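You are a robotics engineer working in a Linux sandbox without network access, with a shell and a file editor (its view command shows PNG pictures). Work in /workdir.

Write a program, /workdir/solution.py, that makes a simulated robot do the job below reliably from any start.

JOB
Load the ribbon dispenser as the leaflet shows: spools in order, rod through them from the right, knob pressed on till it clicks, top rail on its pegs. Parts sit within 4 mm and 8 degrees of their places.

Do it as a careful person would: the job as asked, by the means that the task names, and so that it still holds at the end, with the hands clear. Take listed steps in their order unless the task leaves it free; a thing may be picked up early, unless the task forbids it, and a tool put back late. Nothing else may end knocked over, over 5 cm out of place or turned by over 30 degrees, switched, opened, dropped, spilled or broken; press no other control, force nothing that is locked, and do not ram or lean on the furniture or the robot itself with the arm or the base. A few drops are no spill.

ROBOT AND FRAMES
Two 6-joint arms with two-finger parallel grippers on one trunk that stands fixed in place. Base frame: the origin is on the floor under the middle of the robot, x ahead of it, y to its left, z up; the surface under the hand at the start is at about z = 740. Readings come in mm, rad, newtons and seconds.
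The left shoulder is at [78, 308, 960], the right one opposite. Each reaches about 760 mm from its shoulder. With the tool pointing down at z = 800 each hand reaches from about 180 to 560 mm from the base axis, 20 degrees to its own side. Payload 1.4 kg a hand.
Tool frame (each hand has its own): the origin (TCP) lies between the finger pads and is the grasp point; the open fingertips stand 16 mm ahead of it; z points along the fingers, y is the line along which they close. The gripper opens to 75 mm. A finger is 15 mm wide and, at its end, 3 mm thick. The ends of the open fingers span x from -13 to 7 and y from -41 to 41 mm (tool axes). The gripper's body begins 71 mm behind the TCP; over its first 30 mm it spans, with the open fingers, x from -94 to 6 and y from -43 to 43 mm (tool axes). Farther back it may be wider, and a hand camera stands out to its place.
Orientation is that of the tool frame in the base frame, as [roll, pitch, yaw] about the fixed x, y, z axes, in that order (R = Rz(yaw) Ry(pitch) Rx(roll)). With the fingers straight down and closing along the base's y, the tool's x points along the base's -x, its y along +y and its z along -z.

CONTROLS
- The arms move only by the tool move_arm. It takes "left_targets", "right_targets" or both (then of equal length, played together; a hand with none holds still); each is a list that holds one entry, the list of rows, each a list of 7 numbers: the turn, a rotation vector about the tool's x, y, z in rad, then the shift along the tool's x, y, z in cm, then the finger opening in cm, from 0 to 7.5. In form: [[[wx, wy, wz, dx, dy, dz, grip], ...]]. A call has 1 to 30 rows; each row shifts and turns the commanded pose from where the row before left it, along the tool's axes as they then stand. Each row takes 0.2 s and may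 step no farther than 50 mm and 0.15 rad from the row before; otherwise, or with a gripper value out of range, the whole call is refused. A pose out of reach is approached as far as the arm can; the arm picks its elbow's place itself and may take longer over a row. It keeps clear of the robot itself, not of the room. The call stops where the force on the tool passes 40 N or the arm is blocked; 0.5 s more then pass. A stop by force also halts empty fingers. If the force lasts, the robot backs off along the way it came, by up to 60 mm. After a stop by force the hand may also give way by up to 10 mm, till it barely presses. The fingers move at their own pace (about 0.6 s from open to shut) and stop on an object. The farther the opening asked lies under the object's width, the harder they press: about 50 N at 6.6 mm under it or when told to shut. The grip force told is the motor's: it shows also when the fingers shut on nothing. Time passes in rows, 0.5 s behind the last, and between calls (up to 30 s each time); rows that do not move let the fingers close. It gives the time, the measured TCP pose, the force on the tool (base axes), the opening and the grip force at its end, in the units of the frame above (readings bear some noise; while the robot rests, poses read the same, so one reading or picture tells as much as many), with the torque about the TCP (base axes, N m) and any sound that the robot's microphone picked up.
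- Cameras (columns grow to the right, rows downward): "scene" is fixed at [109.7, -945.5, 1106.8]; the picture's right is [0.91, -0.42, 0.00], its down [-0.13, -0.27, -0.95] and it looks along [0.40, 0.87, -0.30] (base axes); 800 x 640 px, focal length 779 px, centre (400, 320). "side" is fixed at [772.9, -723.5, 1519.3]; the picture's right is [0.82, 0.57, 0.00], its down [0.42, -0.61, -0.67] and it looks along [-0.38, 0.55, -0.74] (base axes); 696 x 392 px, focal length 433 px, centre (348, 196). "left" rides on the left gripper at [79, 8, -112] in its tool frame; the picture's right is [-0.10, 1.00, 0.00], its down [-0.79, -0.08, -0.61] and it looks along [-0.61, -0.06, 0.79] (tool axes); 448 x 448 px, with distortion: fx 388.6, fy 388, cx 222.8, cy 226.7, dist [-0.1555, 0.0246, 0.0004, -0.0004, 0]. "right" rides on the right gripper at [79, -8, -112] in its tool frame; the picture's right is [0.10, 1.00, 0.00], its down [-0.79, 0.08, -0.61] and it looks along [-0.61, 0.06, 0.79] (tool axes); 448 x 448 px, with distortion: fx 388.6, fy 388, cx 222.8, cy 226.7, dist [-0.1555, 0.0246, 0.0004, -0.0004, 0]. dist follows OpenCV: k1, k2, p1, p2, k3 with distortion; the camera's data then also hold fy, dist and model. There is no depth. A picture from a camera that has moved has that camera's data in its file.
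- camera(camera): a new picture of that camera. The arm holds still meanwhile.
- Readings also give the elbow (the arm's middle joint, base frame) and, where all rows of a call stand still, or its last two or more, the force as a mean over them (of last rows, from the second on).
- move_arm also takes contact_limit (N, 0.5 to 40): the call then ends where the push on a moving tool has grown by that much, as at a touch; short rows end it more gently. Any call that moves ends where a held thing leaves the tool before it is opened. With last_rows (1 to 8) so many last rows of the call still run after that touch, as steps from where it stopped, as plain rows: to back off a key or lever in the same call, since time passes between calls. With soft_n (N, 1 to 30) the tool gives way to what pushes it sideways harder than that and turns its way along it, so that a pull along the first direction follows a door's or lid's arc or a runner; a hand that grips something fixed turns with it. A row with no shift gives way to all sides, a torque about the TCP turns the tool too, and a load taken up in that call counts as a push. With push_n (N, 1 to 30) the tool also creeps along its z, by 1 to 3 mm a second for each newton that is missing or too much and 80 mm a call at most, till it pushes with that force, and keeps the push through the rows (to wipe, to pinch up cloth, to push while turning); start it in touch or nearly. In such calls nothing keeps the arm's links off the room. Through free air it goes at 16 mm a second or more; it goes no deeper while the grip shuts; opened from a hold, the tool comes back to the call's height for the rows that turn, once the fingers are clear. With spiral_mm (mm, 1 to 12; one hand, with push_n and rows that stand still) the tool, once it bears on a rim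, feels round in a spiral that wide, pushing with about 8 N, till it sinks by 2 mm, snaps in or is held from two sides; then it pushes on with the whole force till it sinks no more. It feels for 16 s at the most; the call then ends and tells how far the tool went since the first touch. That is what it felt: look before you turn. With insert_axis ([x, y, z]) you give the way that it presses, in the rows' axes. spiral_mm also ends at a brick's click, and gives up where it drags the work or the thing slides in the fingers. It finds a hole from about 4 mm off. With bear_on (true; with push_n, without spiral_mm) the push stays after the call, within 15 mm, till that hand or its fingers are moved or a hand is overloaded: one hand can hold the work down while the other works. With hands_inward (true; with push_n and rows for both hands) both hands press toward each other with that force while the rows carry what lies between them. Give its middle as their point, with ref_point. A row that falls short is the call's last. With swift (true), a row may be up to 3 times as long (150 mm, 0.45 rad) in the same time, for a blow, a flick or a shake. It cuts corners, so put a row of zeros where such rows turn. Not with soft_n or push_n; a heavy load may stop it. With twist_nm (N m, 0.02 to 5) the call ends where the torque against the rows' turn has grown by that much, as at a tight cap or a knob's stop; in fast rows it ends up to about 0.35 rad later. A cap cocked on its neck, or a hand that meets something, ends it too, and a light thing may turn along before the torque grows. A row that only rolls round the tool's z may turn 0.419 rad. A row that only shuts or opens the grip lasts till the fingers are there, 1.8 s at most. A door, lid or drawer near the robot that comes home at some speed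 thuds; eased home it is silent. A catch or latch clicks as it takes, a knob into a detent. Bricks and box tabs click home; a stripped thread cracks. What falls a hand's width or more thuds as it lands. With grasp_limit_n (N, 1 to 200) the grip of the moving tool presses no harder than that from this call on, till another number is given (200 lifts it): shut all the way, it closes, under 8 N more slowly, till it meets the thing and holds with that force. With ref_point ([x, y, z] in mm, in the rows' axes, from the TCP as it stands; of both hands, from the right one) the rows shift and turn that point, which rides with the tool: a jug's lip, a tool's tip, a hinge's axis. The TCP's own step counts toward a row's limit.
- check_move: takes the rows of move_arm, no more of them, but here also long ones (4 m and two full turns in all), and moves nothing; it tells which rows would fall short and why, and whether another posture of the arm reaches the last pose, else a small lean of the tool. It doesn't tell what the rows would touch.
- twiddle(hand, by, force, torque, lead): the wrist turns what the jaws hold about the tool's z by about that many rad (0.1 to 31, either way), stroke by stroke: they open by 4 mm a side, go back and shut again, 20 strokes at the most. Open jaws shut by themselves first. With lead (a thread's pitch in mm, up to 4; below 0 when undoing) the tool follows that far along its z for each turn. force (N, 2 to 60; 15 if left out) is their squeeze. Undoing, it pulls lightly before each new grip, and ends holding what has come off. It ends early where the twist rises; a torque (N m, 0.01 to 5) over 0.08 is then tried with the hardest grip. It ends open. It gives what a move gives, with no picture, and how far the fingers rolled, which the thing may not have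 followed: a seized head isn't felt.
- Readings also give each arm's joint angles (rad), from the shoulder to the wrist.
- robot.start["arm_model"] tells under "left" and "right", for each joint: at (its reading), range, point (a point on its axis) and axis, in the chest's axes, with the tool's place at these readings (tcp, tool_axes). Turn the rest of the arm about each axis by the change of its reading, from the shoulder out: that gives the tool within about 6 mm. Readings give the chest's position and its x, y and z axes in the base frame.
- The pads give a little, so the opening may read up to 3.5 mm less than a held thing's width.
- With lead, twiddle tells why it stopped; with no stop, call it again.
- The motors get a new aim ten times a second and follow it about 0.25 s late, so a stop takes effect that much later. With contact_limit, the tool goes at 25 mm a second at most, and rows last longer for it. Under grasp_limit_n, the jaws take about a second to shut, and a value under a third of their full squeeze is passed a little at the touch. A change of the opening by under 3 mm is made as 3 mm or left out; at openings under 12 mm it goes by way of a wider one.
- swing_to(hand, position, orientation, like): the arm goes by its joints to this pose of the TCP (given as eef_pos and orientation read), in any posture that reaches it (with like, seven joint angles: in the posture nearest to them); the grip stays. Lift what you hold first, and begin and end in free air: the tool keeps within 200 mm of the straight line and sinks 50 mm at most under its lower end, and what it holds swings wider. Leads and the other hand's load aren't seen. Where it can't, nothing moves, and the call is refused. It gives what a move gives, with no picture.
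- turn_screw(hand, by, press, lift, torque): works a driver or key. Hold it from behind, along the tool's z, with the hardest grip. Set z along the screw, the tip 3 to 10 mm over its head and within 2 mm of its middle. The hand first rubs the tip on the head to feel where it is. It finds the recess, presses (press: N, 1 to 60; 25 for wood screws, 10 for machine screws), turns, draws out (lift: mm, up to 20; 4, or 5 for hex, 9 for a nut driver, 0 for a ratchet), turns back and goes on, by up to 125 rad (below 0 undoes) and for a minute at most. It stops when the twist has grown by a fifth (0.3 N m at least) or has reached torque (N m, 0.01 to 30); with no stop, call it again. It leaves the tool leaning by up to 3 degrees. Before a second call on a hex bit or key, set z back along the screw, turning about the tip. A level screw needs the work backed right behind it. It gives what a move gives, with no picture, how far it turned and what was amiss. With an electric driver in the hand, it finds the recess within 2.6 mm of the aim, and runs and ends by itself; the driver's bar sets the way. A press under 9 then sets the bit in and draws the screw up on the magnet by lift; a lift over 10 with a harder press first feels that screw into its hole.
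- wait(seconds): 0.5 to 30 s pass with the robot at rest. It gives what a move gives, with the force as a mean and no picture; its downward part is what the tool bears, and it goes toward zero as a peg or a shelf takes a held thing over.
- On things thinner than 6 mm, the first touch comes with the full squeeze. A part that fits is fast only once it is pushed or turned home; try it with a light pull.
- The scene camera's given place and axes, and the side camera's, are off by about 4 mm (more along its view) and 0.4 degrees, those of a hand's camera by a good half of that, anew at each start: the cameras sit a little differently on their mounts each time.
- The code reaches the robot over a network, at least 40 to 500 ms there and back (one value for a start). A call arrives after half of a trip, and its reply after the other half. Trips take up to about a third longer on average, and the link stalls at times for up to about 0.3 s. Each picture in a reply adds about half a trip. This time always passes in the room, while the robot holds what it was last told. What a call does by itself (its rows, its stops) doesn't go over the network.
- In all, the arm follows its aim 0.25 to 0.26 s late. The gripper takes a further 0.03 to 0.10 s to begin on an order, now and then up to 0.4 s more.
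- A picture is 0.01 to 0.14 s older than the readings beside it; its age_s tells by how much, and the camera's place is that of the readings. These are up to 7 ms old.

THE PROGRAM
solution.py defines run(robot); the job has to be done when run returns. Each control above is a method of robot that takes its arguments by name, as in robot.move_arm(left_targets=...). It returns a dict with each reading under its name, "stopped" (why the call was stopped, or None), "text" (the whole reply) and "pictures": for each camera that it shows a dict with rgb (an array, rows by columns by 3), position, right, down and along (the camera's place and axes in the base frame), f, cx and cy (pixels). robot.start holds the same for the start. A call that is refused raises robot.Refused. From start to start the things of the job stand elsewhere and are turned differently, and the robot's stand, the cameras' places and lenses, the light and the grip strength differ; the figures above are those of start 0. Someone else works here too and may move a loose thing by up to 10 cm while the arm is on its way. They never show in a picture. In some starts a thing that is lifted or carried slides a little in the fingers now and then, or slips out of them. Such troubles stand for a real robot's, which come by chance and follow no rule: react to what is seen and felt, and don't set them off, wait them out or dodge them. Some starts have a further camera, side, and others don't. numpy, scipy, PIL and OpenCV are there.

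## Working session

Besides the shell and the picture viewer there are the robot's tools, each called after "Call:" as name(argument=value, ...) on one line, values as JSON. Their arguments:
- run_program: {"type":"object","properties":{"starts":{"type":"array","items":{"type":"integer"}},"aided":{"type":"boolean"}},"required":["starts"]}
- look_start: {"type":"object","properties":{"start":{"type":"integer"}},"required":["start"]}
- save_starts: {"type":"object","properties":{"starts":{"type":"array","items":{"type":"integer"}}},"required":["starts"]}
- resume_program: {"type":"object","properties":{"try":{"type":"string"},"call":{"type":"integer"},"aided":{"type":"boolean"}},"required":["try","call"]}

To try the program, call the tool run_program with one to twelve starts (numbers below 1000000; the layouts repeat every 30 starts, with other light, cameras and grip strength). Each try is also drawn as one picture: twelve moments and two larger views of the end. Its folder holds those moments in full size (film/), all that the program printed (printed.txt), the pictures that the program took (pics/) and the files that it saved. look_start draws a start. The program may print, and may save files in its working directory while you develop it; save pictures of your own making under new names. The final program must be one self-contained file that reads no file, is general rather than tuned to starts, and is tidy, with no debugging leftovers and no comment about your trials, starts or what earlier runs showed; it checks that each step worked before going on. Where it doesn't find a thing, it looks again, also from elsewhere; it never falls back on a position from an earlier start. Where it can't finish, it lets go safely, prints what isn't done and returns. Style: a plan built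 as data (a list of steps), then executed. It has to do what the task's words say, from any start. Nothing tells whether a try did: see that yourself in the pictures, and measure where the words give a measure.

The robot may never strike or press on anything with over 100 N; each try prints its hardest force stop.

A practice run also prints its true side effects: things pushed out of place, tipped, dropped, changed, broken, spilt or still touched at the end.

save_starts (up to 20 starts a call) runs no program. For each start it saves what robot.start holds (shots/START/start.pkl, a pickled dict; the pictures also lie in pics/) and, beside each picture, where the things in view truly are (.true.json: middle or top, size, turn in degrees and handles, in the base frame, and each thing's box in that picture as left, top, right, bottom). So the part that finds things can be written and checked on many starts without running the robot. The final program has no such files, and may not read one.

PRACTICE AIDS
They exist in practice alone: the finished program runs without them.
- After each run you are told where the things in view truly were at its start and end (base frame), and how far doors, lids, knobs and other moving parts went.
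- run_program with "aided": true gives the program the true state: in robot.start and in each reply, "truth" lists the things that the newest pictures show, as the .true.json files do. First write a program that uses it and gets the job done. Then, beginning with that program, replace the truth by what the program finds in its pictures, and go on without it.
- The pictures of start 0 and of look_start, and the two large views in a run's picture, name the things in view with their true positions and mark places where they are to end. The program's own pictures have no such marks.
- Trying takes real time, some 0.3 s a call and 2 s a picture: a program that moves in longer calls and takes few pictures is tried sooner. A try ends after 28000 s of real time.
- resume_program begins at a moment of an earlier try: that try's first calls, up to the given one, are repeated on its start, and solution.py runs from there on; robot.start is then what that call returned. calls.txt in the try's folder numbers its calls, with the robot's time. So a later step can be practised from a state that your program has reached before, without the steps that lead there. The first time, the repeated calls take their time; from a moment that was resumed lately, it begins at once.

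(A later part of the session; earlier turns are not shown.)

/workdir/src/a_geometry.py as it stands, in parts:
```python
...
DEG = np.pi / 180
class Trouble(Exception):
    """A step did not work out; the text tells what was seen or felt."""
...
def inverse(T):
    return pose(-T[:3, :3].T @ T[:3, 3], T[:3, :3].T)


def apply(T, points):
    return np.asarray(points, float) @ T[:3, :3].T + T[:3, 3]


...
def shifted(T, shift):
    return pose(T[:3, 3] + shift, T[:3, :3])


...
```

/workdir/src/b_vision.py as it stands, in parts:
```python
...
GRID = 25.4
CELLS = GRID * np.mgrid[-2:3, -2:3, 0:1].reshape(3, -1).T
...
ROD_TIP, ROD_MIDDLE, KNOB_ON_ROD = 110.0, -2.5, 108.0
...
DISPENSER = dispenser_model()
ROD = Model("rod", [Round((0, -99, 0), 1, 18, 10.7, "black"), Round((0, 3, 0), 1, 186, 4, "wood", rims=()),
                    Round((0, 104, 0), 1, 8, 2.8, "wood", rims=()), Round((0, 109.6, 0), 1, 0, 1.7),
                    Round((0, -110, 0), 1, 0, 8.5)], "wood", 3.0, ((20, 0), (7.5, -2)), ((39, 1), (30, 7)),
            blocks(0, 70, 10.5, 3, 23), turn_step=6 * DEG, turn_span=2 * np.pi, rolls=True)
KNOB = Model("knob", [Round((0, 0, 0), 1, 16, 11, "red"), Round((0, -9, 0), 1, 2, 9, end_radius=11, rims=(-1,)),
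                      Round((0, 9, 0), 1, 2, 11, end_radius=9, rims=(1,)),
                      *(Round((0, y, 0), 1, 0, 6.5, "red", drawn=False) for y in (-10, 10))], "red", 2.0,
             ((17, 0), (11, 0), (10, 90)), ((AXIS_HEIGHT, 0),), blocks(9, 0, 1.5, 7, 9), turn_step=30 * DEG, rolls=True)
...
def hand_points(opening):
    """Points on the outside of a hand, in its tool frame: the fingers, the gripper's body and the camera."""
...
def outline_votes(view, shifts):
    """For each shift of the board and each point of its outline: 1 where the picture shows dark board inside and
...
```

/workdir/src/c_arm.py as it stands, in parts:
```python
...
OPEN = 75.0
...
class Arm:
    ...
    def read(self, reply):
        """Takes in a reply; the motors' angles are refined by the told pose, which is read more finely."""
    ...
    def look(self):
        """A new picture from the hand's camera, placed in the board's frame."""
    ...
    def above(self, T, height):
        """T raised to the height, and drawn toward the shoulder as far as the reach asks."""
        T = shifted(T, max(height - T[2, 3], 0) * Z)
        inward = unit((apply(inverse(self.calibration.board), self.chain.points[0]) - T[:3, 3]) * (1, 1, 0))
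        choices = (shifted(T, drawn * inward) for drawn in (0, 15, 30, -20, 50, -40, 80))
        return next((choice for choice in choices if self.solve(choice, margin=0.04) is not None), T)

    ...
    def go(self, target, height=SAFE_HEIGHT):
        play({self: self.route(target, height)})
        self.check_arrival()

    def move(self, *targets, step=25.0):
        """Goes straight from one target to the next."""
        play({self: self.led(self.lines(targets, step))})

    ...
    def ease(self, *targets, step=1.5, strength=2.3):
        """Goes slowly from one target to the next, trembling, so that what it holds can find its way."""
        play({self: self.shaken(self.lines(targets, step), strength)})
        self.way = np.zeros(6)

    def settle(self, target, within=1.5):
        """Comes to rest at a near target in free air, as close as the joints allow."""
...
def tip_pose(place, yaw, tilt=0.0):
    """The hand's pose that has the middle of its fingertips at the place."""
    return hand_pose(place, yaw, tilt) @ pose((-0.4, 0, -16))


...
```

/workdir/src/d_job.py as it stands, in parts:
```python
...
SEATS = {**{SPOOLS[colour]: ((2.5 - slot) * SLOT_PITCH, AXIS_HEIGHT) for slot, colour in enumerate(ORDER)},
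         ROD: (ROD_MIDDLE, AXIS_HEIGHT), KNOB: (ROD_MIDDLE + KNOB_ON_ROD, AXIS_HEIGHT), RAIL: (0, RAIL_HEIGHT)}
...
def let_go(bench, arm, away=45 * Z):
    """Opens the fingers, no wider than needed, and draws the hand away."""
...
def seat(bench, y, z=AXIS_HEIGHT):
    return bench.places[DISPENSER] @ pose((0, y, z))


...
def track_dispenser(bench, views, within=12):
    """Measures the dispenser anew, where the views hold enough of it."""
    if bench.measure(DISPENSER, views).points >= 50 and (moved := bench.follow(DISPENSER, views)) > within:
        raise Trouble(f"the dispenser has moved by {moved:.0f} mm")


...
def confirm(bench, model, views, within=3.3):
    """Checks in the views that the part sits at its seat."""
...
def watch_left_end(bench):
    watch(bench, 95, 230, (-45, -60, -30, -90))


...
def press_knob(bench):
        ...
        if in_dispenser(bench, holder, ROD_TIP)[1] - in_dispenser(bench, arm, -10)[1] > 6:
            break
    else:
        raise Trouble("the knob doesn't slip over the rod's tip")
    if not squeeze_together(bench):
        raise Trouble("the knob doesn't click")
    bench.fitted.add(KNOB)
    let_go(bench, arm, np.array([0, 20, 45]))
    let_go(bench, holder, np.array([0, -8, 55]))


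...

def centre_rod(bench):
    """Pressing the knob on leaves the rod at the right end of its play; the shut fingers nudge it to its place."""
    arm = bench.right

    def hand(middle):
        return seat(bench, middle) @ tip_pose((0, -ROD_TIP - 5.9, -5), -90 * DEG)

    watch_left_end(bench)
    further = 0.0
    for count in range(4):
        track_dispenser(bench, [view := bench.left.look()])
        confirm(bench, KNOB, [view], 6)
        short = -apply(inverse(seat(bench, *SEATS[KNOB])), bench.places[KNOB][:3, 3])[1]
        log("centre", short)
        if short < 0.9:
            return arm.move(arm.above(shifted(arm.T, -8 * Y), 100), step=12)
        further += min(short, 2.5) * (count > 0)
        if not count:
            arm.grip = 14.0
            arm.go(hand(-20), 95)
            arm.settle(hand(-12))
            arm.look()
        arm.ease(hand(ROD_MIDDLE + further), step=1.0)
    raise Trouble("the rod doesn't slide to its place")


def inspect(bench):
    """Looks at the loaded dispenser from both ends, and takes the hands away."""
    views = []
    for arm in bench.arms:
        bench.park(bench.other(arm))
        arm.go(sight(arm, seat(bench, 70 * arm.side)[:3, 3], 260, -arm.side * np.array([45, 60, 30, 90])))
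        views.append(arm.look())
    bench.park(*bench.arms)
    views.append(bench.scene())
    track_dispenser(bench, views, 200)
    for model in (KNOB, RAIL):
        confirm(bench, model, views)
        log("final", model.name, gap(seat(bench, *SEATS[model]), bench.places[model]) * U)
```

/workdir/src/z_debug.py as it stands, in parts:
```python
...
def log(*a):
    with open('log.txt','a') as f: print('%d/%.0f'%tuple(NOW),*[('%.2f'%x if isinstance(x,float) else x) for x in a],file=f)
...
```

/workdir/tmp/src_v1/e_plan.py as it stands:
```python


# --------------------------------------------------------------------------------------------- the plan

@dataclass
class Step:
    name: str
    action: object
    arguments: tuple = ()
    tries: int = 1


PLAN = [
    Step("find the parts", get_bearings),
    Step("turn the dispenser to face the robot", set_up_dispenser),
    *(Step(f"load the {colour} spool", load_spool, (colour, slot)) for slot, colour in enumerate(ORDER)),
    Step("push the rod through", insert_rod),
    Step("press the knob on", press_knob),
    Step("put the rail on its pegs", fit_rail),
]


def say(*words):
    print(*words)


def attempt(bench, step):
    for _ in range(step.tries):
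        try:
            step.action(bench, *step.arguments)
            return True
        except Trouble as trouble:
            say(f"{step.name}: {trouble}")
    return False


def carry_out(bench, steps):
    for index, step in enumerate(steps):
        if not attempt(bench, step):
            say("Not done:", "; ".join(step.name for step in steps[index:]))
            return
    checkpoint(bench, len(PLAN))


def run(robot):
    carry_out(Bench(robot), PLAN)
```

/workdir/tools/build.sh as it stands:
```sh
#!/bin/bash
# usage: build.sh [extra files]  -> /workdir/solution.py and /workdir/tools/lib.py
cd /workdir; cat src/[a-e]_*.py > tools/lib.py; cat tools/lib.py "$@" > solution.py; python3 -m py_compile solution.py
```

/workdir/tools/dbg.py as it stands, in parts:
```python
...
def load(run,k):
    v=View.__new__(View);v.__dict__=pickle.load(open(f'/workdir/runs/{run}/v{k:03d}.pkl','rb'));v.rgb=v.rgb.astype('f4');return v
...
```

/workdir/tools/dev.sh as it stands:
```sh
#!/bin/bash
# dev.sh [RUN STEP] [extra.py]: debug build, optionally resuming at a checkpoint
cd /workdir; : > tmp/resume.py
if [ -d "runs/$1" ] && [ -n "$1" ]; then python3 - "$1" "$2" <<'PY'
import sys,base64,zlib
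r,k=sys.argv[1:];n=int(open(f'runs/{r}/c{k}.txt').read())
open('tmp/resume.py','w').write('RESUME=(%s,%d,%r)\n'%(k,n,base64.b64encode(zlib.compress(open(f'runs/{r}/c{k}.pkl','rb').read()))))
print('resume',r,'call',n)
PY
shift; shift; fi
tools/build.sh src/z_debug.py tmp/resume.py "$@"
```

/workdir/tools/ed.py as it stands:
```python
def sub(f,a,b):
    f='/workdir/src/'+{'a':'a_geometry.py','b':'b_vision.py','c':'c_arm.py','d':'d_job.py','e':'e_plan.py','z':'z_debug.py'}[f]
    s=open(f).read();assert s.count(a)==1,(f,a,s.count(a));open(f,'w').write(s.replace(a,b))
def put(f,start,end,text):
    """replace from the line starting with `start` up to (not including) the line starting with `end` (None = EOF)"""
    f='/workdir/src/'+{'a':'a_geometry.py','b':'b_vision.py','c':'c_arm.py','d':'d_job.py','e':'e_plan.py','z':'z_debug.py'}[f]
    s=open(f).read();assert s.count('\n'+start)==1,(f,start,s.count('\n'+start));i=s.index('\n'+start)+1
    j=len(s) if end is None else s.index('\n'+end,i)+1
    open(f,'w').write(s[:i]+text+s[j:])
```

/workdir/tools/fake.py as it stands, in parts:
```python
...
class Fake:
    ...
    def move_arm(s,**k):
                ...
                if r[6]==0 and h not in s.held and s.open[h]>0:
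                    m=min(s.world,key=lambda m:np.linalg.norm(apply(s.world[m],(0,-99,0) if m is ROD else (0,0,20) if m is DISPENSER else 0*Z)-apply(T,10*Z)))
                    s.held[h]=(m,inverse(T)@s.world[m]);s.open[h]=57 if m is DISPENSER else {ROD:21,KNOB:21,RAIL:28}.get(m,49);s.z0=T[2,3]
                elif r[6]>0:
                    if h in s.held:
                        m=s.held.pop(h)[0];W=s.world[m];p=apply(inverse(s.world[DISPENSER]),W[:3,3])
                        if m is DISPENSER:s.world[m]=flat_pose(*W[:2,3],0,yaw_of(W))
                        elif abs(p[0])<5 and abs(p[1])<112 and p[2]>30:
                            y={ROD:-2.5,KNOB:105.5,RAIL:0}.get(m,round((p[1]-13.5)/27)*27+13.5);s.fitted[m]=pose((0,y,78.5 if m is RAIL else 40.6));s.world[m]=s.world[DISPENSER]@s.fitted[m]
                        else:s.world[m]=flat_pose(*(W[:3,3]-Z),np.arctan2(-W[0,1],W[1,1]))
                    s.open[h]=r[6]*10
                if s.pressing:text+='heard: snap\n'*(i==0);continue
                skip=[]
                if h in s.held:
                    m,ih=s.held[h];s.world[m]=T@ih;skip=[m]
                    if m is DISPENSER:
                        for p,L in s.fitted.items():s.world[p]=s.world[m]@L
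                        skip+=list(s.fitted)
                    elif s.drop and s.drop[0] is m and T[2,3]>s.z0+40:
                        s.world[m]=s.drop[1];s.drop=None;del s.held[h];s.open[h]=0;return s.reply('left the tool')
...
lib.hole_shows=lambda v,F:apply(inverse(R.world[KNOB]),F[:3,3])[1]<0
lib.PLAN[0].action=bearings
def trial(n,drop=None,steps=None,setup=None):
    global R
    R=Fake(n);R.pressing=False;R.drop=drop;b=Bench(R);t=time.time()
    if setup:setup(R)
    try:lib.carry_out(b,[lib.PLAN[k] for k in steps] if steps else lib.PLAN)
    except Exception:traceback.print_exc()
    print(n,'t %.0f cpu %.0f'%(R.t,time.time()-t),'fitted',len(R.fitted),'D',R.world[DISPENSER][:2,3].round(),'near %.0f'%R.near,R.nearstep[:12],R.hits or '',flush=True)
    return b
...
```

```bash
cd /workdir; cat src/a_geometry.py; cat tools/ed.py tools/lg.sh tools/dbg.py; ls runs | tail -30; nproc
```

```text
"""Loads the ribbon dispenser: six spools, the rod, the knob and the top rail.

All planning is done in the frame of the project board (origin in the middle of its top, x away from the
robot, y to the left, z up; mm and rad).  The grid printed on the board tells the true pose of a hand in
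every picture, and the parts are measured by fitting models of them to the same pictures.
"""
from contextlib import suppress
from dataclasses import dataclass, field, replace
from functools import cached_property

import cv2
import numpy as np
from scipy.spatial import cKDTree
from scipy.spatial.transform import Rotation

X, Y, Z = np.eye(3)
DEG = np.pi / 180


class Trouble(Exception):
    """A step did not work out; the text tells what was seen or felt."""


# ---------------------------------------------------------------------------------------------- poses

def turn(rotvec):
    return cv2.Rodrigues(np.asarray(rotvec, float))[0]


def rotvec(R):
    return Rotation.from_matrix(R).as_rotvec()


def pose(p=(0, 0, 0), R=None):
    T = np.eye(4)
    T[:3, 3] = p
    if R is not None:
        T[:3, :3] = R
    return T


def flat_pose(x, y, z, yaw=0.0, pitch=0.0):
    """A pose whose x axis is level; pitch raises its y axis."""
    return pose((x, y, z), turn(Z * yaw) @ turn(X * pitch))


def inverse(T):
    return pose(-T[:3, :3].T @ T[:3, 3], T[:3, :3].T)


def apply(T, points):
    return np.asarray(points, float) @ T[:3, :3].T + T[:3, 3]


def nudged(T, step):
    """T shifted by step[:3] and turned about its own origin by step[3:], both in the outer axes."""
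    return pose(T[:3, 3] + step[:3], turn(step[3:]) @ T[:3, :3])


def shifted(T, shift):
    return pose(T[:3, 3] + shift, T[:3, :3])


def carried(lever):
    """The matrix that turns a small step of a body into that of its point at the end of the lever."""
    return np.block([[np.eye(3), np.cross(lever, np.eye(3))], [np.zeros((3, 3)), np.eye(3)]])


def gap(A, B):
    """The step that nudges A into B."""
    return np.r_[B[:3, 3] - A[:3, 3], rotvec(B[:3, :3] @ A[:3, :3].T)]


def distance(A, B, lever=0.0):
    """How far B is from A; a turn counts as the way that it moves the end of the lever."""
    return norm(gap(A, B) * (1, 1, 1, lever, lever, lever))


def yaw_of(T):
    return np.arctan2(-T[0, 1], T[1, 1])


def pitch_of(axis):
    return np.arcsin(np.clip(axis[2], -1, 1))


def wrapped(angle, period=2 * np.pi):
    return (angle + period / 2) % period - period / 2


def norm(v):
    return float(np.linalg.norm(v))


def unit(v):
    return v / np.maximum(np.linalg.norm(v, axis=-1, keepdims=True), 1e-12)


# --------------------------------------------------------------------------------------------- shapes

@dataclass
class Box:
    low: tuple
    high: tuple
    colour: str = None
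    drawn: bool = True

    def edges(self, eye, spacing):
        low, high = np.array(self.low, float), np.array(self.high, float)
        for k in range(3):
            i, j = (k + 1) % 3, (k + 2) % 3
            along = spread(low[k] + 1.5, high[k] - 1.5, spacing)
            for a in (low[i], high[i]):
                for b in (low[j], high[j]):
                    points = np.zeros((len(along), 3))
                    points[:, k], points[:, i], points[:, j] = along, a, b
                    yield points, np.tile(np.eye(3)[k], (len(along), 1))

    def blocks(self, points, eye):
        way = eye - points
        way = np.where(np.abs(way) < 1e-9, 1e-9, way)
        a, b = (np.array(self.low) + 0.15 - points) / way, (np.array(self.high) - 0.15 - points) / way
        return np.minimum(np.maximum(a, b).min(1), 1) > np.maximum(np.minimum(a, b).max(1), 0)

    def surface(self, spacing):
        for k in range(3):
            i, j = (k + 1) % 3, (k + 2) % 3
            a, b = np.meshgrid(*(spread(self.low[m], self.high[m], spacing) for m in (i, j)))
            for level, side in ((self.low[k], -1), (self.high[k], 1)):
                points = np.zeros((a.size, 3))
                points[:, i], points[:, j], points[:, k] = a.ravel(), b.ravel(), level
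                yield points, np.tile(side * np.eye(3)[k], (a.size, 1))


@dataclass
class Round:
    """A cylinder, or with end_radius a cone, along one of the axes; without length, a circle on a face."""
    centre: tuple
    axis: int
    length: float
    radius: float
    colour: str = None
    end_radius: float = None
    rims: tuple = (-1, 1)
    drawn: bool = True

    def ring(self, angles):
        out = np.zeros((len(angles), 3))
        out[:, (self.axis + 1) % 3], out[:, (self.axis + 2) % 3] = np.cos(angles), np.sin(angles)
        return out

    def radius_at(self, along):
        if self.end_radius is None:
            return self.radius + 0 * along
        return self.radius + (self.end_radius - self.radius) * (along / self.length + 0.5)

    def edges(self, eye, spacing):
        axis, centre = np.eye(3)[self.axis], np.array(self.centre, float)
        for side in self.rims if self.length else (0,):
            along = side * self.length / 2
            radius = self.radius_at(along)
            out = self.ring(spread(0, 2 * np.pi, min(spacing / radius, 0.4)))
            yield centre + along * axis + radius * out, np.cross(axis, out)
        a, b = np.roll(eye - centre, -self.axis)[1:]
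        if self.length > 4 and np.hypot(a, b) > self.radius + 1:
            along = spread(1 - self.length / 2, self.length / 2 - 1, spacing)[:, None]
            half = np.arccos(self.radius / np.hypot(a, b))
            for out in self.ring(np.arctan2(b, a) + np.array([half, -half])):
                yield centre + along * axis + self.radius_at(along) * out, np.tile(axis, (len(along), 1))

    def blocks(self, points, eye):
        if not self.length:
            return np.zeros(len(points), bool)
        start, way = (np.roll(v, -self.axis, 1) for v in (points - self.centre, eye - points))
        half = self.length / 2 - 0.15
        ends = (np.array([-half, half]) - start[:, :1]) / np.where(np.abs(way[:, :1]) < 1e-9, 1e-9, way[:, :1])
        first, last = np.maximum(ends.min(1), 0), np.minimum(ends.max(1), 1)
        nearest = -(start[:, 1:] * way[:, 1:]).sum(1) / np.maximum((way[:, 1:] ** 2).sum(1), 1e-9)
        at = start + np.clip(nearest, first, last)[:, None] * way
        return (first < last) & (np.hypot(at[:, 1], at[:, 2]) < self.radius_at(at[:, 0]) - 0.15)

    def surface(self, spacing):
        axis, out = np.eye(3)[self.axis], self.ring(spread(0, 2 * np.pi, min(spacing / self.radius, 0.9)))
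        for along in spread(-self.length / 2, self.length / 2, spacing):
            normals = out if self.length else np.tile(axis * np.sign(self.centre[self.axis]), (len(out), 1))
            yield self.centre + along * axis + self.radius_at(along) * out, normals


def spread(low, high, spacing):
    """The middles of equal stretches, about spacing long, between low and high."""
    count = max(1, round((high - low) / spacing))
    return low + (np.arange(count) + 0.5) * (high - low) / count


def points_on(things):
    """Points on the things, given as (shapes, pose) pairs."""
    return np.vstack([apply(T, points) for shapes, T in things for shape in shapes for points, _ in shape.surface(8)])


def hidden(points, eye, things):
    """Which points the things, as (shapes, pose) pairs, hide from the eye."""
    out = np.zeros(len(points), bool)
    for shapes, T in things:
        local, local_eye = apply(inverse(T), points), apply(inverse(T), eye)
        for shape in shapes:
            out |= shape.blocks(local, local_eye)
    return out
def sub(f,a,b):
    f='/workdir/src/'+{'a':'a_geometry.py','b':'b_vision.py','c':'c_arm.py','d':'d_job.py','e':'e_plan.py','z':'z_debug.py'}[f]
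    s=open(f).read();assert s.count(a)==1,(f,a,s.count(a));open(f,'w').write(s.replace(a,b))
def put(f,start,end,text):
    """replace from the line starting with `start` up to (not including) the line starting with `end` (None = EOF)"""
    f='/workdir/src/'+{'a':'a_geometry.py','b':'b_vision.py','c':'c_arm.py','d':'d_job.py','e':'e_plan.py','z':'z_debug.py'}[f]
    s=open(f).read();assert s.count('\n'+start)==1,(f,start,s.count('\n'+start));i=s.index('\n'+start)+1
    j=len(s) if end is None else s.index('\n'+end,i)+1
    open(f,'w').write(s[:i]+text+s[j:])
#!/bin/bash
# lg.sh RUN from to : log lines between calls, without survey looks
awk -F/ -v a=$2 -v b=$3 '$1>=a && $1<=b' /workdir/runs/$1/log.txt | sed -e 's/creep [0-9.]* //; s/\(look [0-9]* [a-z]*\) True/\1/; s/  */ /g; s/\/[0-9]*//' | awk '/> recover/{s=1} /scene/{if(s)s=2} /look/{if(s==1)next; s=0} {if(s==2 && /fit/ && $(NF-4)>0.7)next; print}' | cut -c1-130
from lib import *
import pickle,json,glob,sys,time
np.set_printoptions(precision=2,suppress=True,linewidth=170)
def draw(v,things,sc=2,col=(0,255,0),gamma=1):
    im=cv2.resize((255*(v.rgb[:,:,::-1]/255)**gamma).astype('u1'),None,fx=sc,fy=sc,interpolation=cv2.INTER_CUBIC)
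    for m,T in things:
        P=np.vstack([p for s in m.shapes if s.drawn for p,_ in s.edges(apply(inverse(T),v.eye),m.spacing*.7)]);P=apply(T,P);P=P[~hidden(P,v.eye,[(a.shapes,b) for a,b in things])]
        uv,ok=v.project(P)
        for u in uv[ok]: cv2.circle(im,(int((u[0]+.5)*sc),int((u[1]+.5)*sc)),1 if sc>1.5 else 0,col,-1)
    return im
def tile(ims,cols,out='/workdir/tmp/a.png'):
    h=max(i.shape[0] for i in ims);w=max(i.shape[1] for i in ims);M=np.zeros((-(-len(ims)//cols)*h,cols*w,3),'u1')
    for k,i in enumerate(ims): r,c=divmod(k,cols);M[r*h:r*h+i.shape[0],c*w:c*w+i.shape[1]]=i
    cv2.imwrite(out,M)
def read_pose(r,h): return pose(r[h+'_eef_pos'],Rotation.from_euler('xyz',r[h+'_orientation']).as_matrix())
def tpose(t,z=None):
    T=flat_pose(*t['centre'],np.radians(t['yaw']+90))
    if z is not None:T[2,3]=z
    return T
def shot(s):
    st=pickle.load(open(f'/workdir/shots/{s}/start.pkl','rb'));th={}
    for f in glob.glob(f'/workdir/shots/{s}/pics/*.true.json'):
        for t in json.load(open(f))['things']:th[t['name']]=t
    return st,th
U=np.array([1,1,1,57.3,57.3,57.3])
def load(run,k):
    v=View.__new__(View);v.__dict__=pickle.load(open(f'/workdir/runs/{run}/v{k:03d}.pkl','rb'));v.rgb=v.rgb.astype('f4');return v
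def truth(run):
    th={t['name']:t for t in pickle.load(open(f'/workdir/runs/{run}/truth.pkl','rb'))};B=tpose(th['grey project board'],746)
    return {k:inverse(B)@tpose(t,746 if k=='ribbon dispenser' else None) for k,t in th.items()}
def fits(run):
    out=[]
    with open(f'/workdir/runs/{run}/fits.pkl','rb') as f:
        while True:
            try:out.append(pickle.load(f))
            except EOFError:return out
def show(run,ks,cols=4,sc=1,gamma=1):
    F=fits(run);M={m.name:m for m in PARTS};ims=[]
    for k in ks:
        v=load(run,k);th={n:T for n,vs,T,_,_ in F if k in vs};im=draw(v,[(M[n],T) for n,T in th.items()],sc,gamma=gamma)
        if v.tag=='scene':im=cv2.resize(im,None,fx=.56,fy=.56,interpolation=cv2.INTER_AREA)
        else:im=np.ascontiguousarray(im[::-1,::-1])
        cv2.putText(im,str(k),(4,18),0,.6,(0,255,255),2);ims.append(im)
    tile(ims,cols)
import lib,io
def bench_at(run,k):
    class Up(pickle.Unpickler):
        def persistent_load(s,i):return None if i=='robot' else getattr(lib,i[2:]) if i[0]=='c' else {m.name:m for m in PARTS}[i[2:]]
    return Up(open(f'/workdir/runs/{run}/c{k}.pkl','rb')).load()
010_start5
010_start9
011_start0
012_start0
013_start0
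014_start0
015_start0
016_start0
016_start4
017_start0
018_start0
019_start0
020_start0
021_start0
022_start0
023_start0
023_start31
024_start0
025_start32
025_start33
025_start34
025_start35
026_start36
026_start37
026_start38
026_start39
026_start40
026_start41
026_start42
026_start43
2
```

```bash
cd /workdir/tools; cat > /tmp/e1.py <<'EOF'
from ed import *
put('d','def centre_rod','def inspect','''def centre_rod(bench):
    """Pressing the knob on leaves the rod at the right end of its play; the shut fingers nudge it to its place."""
    arm, further = bench.right, 0.0

    def hand(middle):
        return seat(bench, middle) @ tip_pose((0, -ROD_TIP - 5.9, -5), -90 * DEG)

    def shortfall():
        track_dispenser(bench, [view := bench.left.look()])
        confirm(bench, KNOB, [view], 6)
        log("centre", -apply(inverse(seat(bench, *SEATS[KNOB])), bench.places[KNOB][:3, 3])[1])
        return -apply(inverse(seat(bench, *SEATS[KNOB])), bench.places[KNOB][:3, 3])[1]

    watch_left_end(bench)
    if shortfall() < 0.9:
        return
    arm.grip = 6.0
    arm.go(hand(-20), 95)
    arm.settle(hand(-12))
    arm.look()
    for _ in range(4):
        arm.ease(hand(ROD_MIDDLE + further), step=1.0)
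        if (short := shortfall()) < 0.9:
            arm.move(arm.above(shifted(arm.T, -8 * Y), 100), step=12)
            arm.grip = OPEN
            return
        further += min(short, 2.5)
    raise Trouble("the rod doesn't slide to its place")


''')
EOF
python3 /tmp/e1.py 2>&1 || PYTHONPATH=. python3 /tmp/e1.py
sed -i 's/^lib.PLAN\[0\].action=bearings/lib.PLAN[0].action=bearings;lib.Arm.count_cells=lambda *a:None/; s/y={ROD:-2.5,KNOB:105.5,RAIL:0}/y={ROD:-5.5,KNOB:102.5,RAIL:0}/' fake.py
python3 - <<'EOF'
s=open('/workdir/tools/fake.py').read()
s=s.replace("                if s.pressing:text+=","""                if h=='right' and s.open[h]==6 and KNOB in s.fitted:
                    y=apply(inverse(s.world[DISPENSER])@T,(6.3,0,11))
                    if y[2]<50 and y[1]+110>s.fitted[ROD][1,3]:
                        for m,o in((ROD,110),(KNOB,218)):s.fitted[m][1,3]=y[1]+o;s.world[m]=s.world[DISPENSER]@s.fitted[m]
                if s.pressing:text+=""")
open('/workdir/tools/fake.py','w').write(s)
EOF
./build.sh; time python3 fake.py 0 2 5 13
```

```text
Traceback (most recent call last):
  File "/tmp/e1.py", line 1, in <module>
    from ed import *
ModuleNotFoundError: No module named 'ed'
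0 t 499 cpu 10 fitted 9 D [-25.  75.] near 30 centre the r 
2 t 467 cpu 8 fitted 9 D [ 5. 15.] near 30 centre the r 
5 t 481 cpu 9 fitted 9 D [-10.  60.] near 30 centre the r 
13 t 474 cpu 9 fitted 9 D [-70.  60.] near 30 centre the r 
real	0m37.952s
user	0m36.949s
sys	0m0.162s
```

```bash
cd /workdir/tools; cat > /tmp/t1.py <<'EOF'
import sys;sys.path.insert(0,'/workdir/tools')
import fake
from fake import *
om=Fake.move_arm
rec={}
def mm(s,**k):
    r=om(s,**k)
    P=[apply(s.hand(h),np.vstack([hand_points(75)[::1],[(-45,0,-z) for z in(100,150,200)]])) for h in s.cmd]
    d,i=cKDTree(P[0]).query(P[1]);j=d.argmin()
    L=np.vstack([hand_points(75),[(-45,0,-z) for z in(100,150,200)]])
    if d.min()<rec.get(s.step,(999,))[0]:rec[s.step]=(d.min(),L[i[j]],L[j],apply(inverse(s.world[DISPENSER]),s.hand('left')[:3,3]),apply(inverse(s.world[DISPENSER]),s.hand('right')[:3,3]))
    return r
Fake.move_arm=mm
trial(2)
for k,v in rec.items():print(k,v)
EOF
python3 /tmp/t1.py
```

```text
2 t 467 cpu 8 fitted 9 D [ 5. 15.] near 30 centre the r 
find the parts (np.float64(61.32105870973501), array([-94.,  43., -71.]), array([-94., -43., -71.]), array([-33.46, 132.11, 154.89]), array([-60.51, -88.05, 154.91]))
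turn the dispenser to face the robot (np.float64(238.59867987851825), array([  6.3 , -64.5 , -59.25]), array([  6.3 ,  64.5 , -72.75]), array([-82.61, 363.58, 184.03]), array([-44.11,  -0.  , 136.32]))
load the red spool (np.float64(252.12157376288383), array([-94., -43., -71.]), array([  6.3 ,  63.85, -55.6 ]), array([ -0.04,  63.14, 109.61]), array([ -70.37, -337.23,  184.02]))
load the black spool (np.float64(264.63774935262944), array([-94., -43., -71.]), array([  6.3 ,  63.85, -55.6 ]), array([-0.01, 41.25, 63.51]), array([ -70.37, -337.23,  184.02]))
load the pink spool (np.float64(238.6464380178552), array([-94., -43., -71.]), array([  6.3 ,  64.5 , -59.25]), array([  0.01,  14.69, 108.23]), array([ -70.37, -337.23,  184.02]))
load the green spool (np.float64(212.19126309124425), array([-94., -43., -71.]), array([  6.3 ,  64.5 , -59.25]), array([  0.05, -12.34, 108.2 ]), array([ -70.37, -337.23,  184.02]))
load the white spool (np.float64(185.8840752092924), array([-94., -43., -71.]), array([  6.3 ,  64.5 , -59.25]), array([ -0.03, -39.39, 108.08]), array([ -70.37, -337.23,  184.02]))
load the blue spool (np.float64(178.68431224903853), array([-94., -43., -71.]), array([  6.3 ,  64.5 , -59.25]), array([ -0.05, -56.62, 113.33]), array([ -70.37, -337.23,  184.02]))
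push the rod through (np.float64(48.597765382152396), array([-57.62, -39.99, -38.89]), array([ 110.,  -15., -117.]), array([-19.68, 114.7 , 136.75]), array([  -0.01, -103.38,   48.56]))
press the knob on (np.float64(49.67903564781687), array([-94.,  43., -71.]), array([ 110.,   30., -117.]), array([ 4.48, 87.98, 67.41]), array([  3.99, -78.41,  56.28]))
centre the rod (np.float64(29.80920921094594), array([-94., -43., -71.]), array([ 110.,    0., -117.]), array([-19.64, 114.69, 136.82]), array([  -0.06, -111.38,  103.55]))
put the rail on its pegs (np.float64(213.5094840502949), array([  6.3 , -63.85, -55.6 ]), array([-94.,  43., -71.]), array([-82.65, 363.53, 184.04]), array([  0.02,   0.45, 129.97]))
check the whole (np.float64(296.08078015962735), array([-94., -43., -71.]), array([  6.3 ,  64.5 , -63.75]), array([-31.2 , 101.25, 161.94]), array([ -70.37, -337.24,  183.98]))
```

```bash
cd /workdir/tools; cat > /tmp/e1.py <<'EOF'
from ed import *
sub('d','let_go(bench, holder, np.array([0, -8, 55]))','let_go(bench, holder, np.array([0, -30, 55]))')
sub('d','arm.move(arm.above(shifted(arm.T, -8 * Y), 100), step=12)','arm.move(hand(-20), arm.above(hand(-30), 100), step=12)')
EOF
PYTHONPATH=. python3 /tmp/e1.py; ./build.sh; cat > /tmp/t2.py <<'EOF'
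import sys;sys.path.insert(0,'/workdir/tools')
from dbg import *
for run in ['026_start%d'%k for k in range(36,44)]+['025_start%d'%k for k in range(32,36)]:
    out=[]
    for idx in (0,1):
        vs=[load(run,k) for k in range(idx,8,2)]
        votes=sum(outline_votes(v,-CELLS).sum(1) for v in vs)-10*CELLS.any(1)
        o=np.argsort(-votes)[:2]
        out.append((vs[0].tag,[(tuple((CELLS[k][:2]/GRID).round().astype(int).tolist()),float(votes[k])) for k in o]))
    print(run,out)
EOF
python3 /tmp/t2.py
```

```text
026_start36 [('left', [((0, 0), 174.0), ((0, -1), 124.5)]), ('right', [((0, 1), 160.0), ((0, 2), 134.0)])]
026_start37 [('left', [((0, 0), 229.5), ((0, -1), 139.0)]), ('right', [((0, 0), 169.0), ((0, 1), 119.0)])]
026_start38 [('left', [((0, 0), 169.0), ((0, -1), 114.5)]), ('right', [((0, 0), 193.0), ((0, 1), 135.0)])]
026_start39 [('left', [((0, 0), 186.5), ((0, -1), 96.5)]), ('right', [((0, 0), 156.0), ((0, 1), 94.5)])]
026_start40 [('left', [((0, 0), 167.0), ((0, -1), 130.5)]), ('right', [((0, 0), 191.0), ((0, 1), 136.5)])]
026_start41 [('left', [((0, 0), 144.5), ((0, -1), 97.0)]), ('right', [((0, 0), 174.0), ((0, 2), 122.5)])]
026_start42 [('left', [((0, 0), 203.0), ((0, -1), 116.0)]), ('right', [((0, 0), 180.5), ((0, 2), 125.0)])]
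026_start43 [('left', [((0, 0), 208.5), ((0, -1), 105.5)]), ('right', [((0, 0), 161.5), ((0, 1), 98.0)])]
025_start32 [('left', [((0, 0), 159.0), ((0, -2), 115.5)]), ('right', [((0, 0), 156.0), ((0, 1), 91.0)])]
025_start33 [('left', [((0, 0), 170.0), ((0, -1), 119.0)]), ('right', [((0, 0), 183.5), ((0, 2), 128.5)])]
025_start34 [('left', [((0, 0), 175.0), ((0, -1), 126.5)]), ('right', [((0, 0), 155.0), ((0, 1), 96.5)])]
025_start35 [('left', [((0, 0), 159.0), ((0, -1), 109.0)]), ('right', [((0, 0), 151.0), ((0, 1), 93.0)])]
```

```bash
cd /workdir; tools/dev.sh; grep -c . solution.py
```

```text
1692
```

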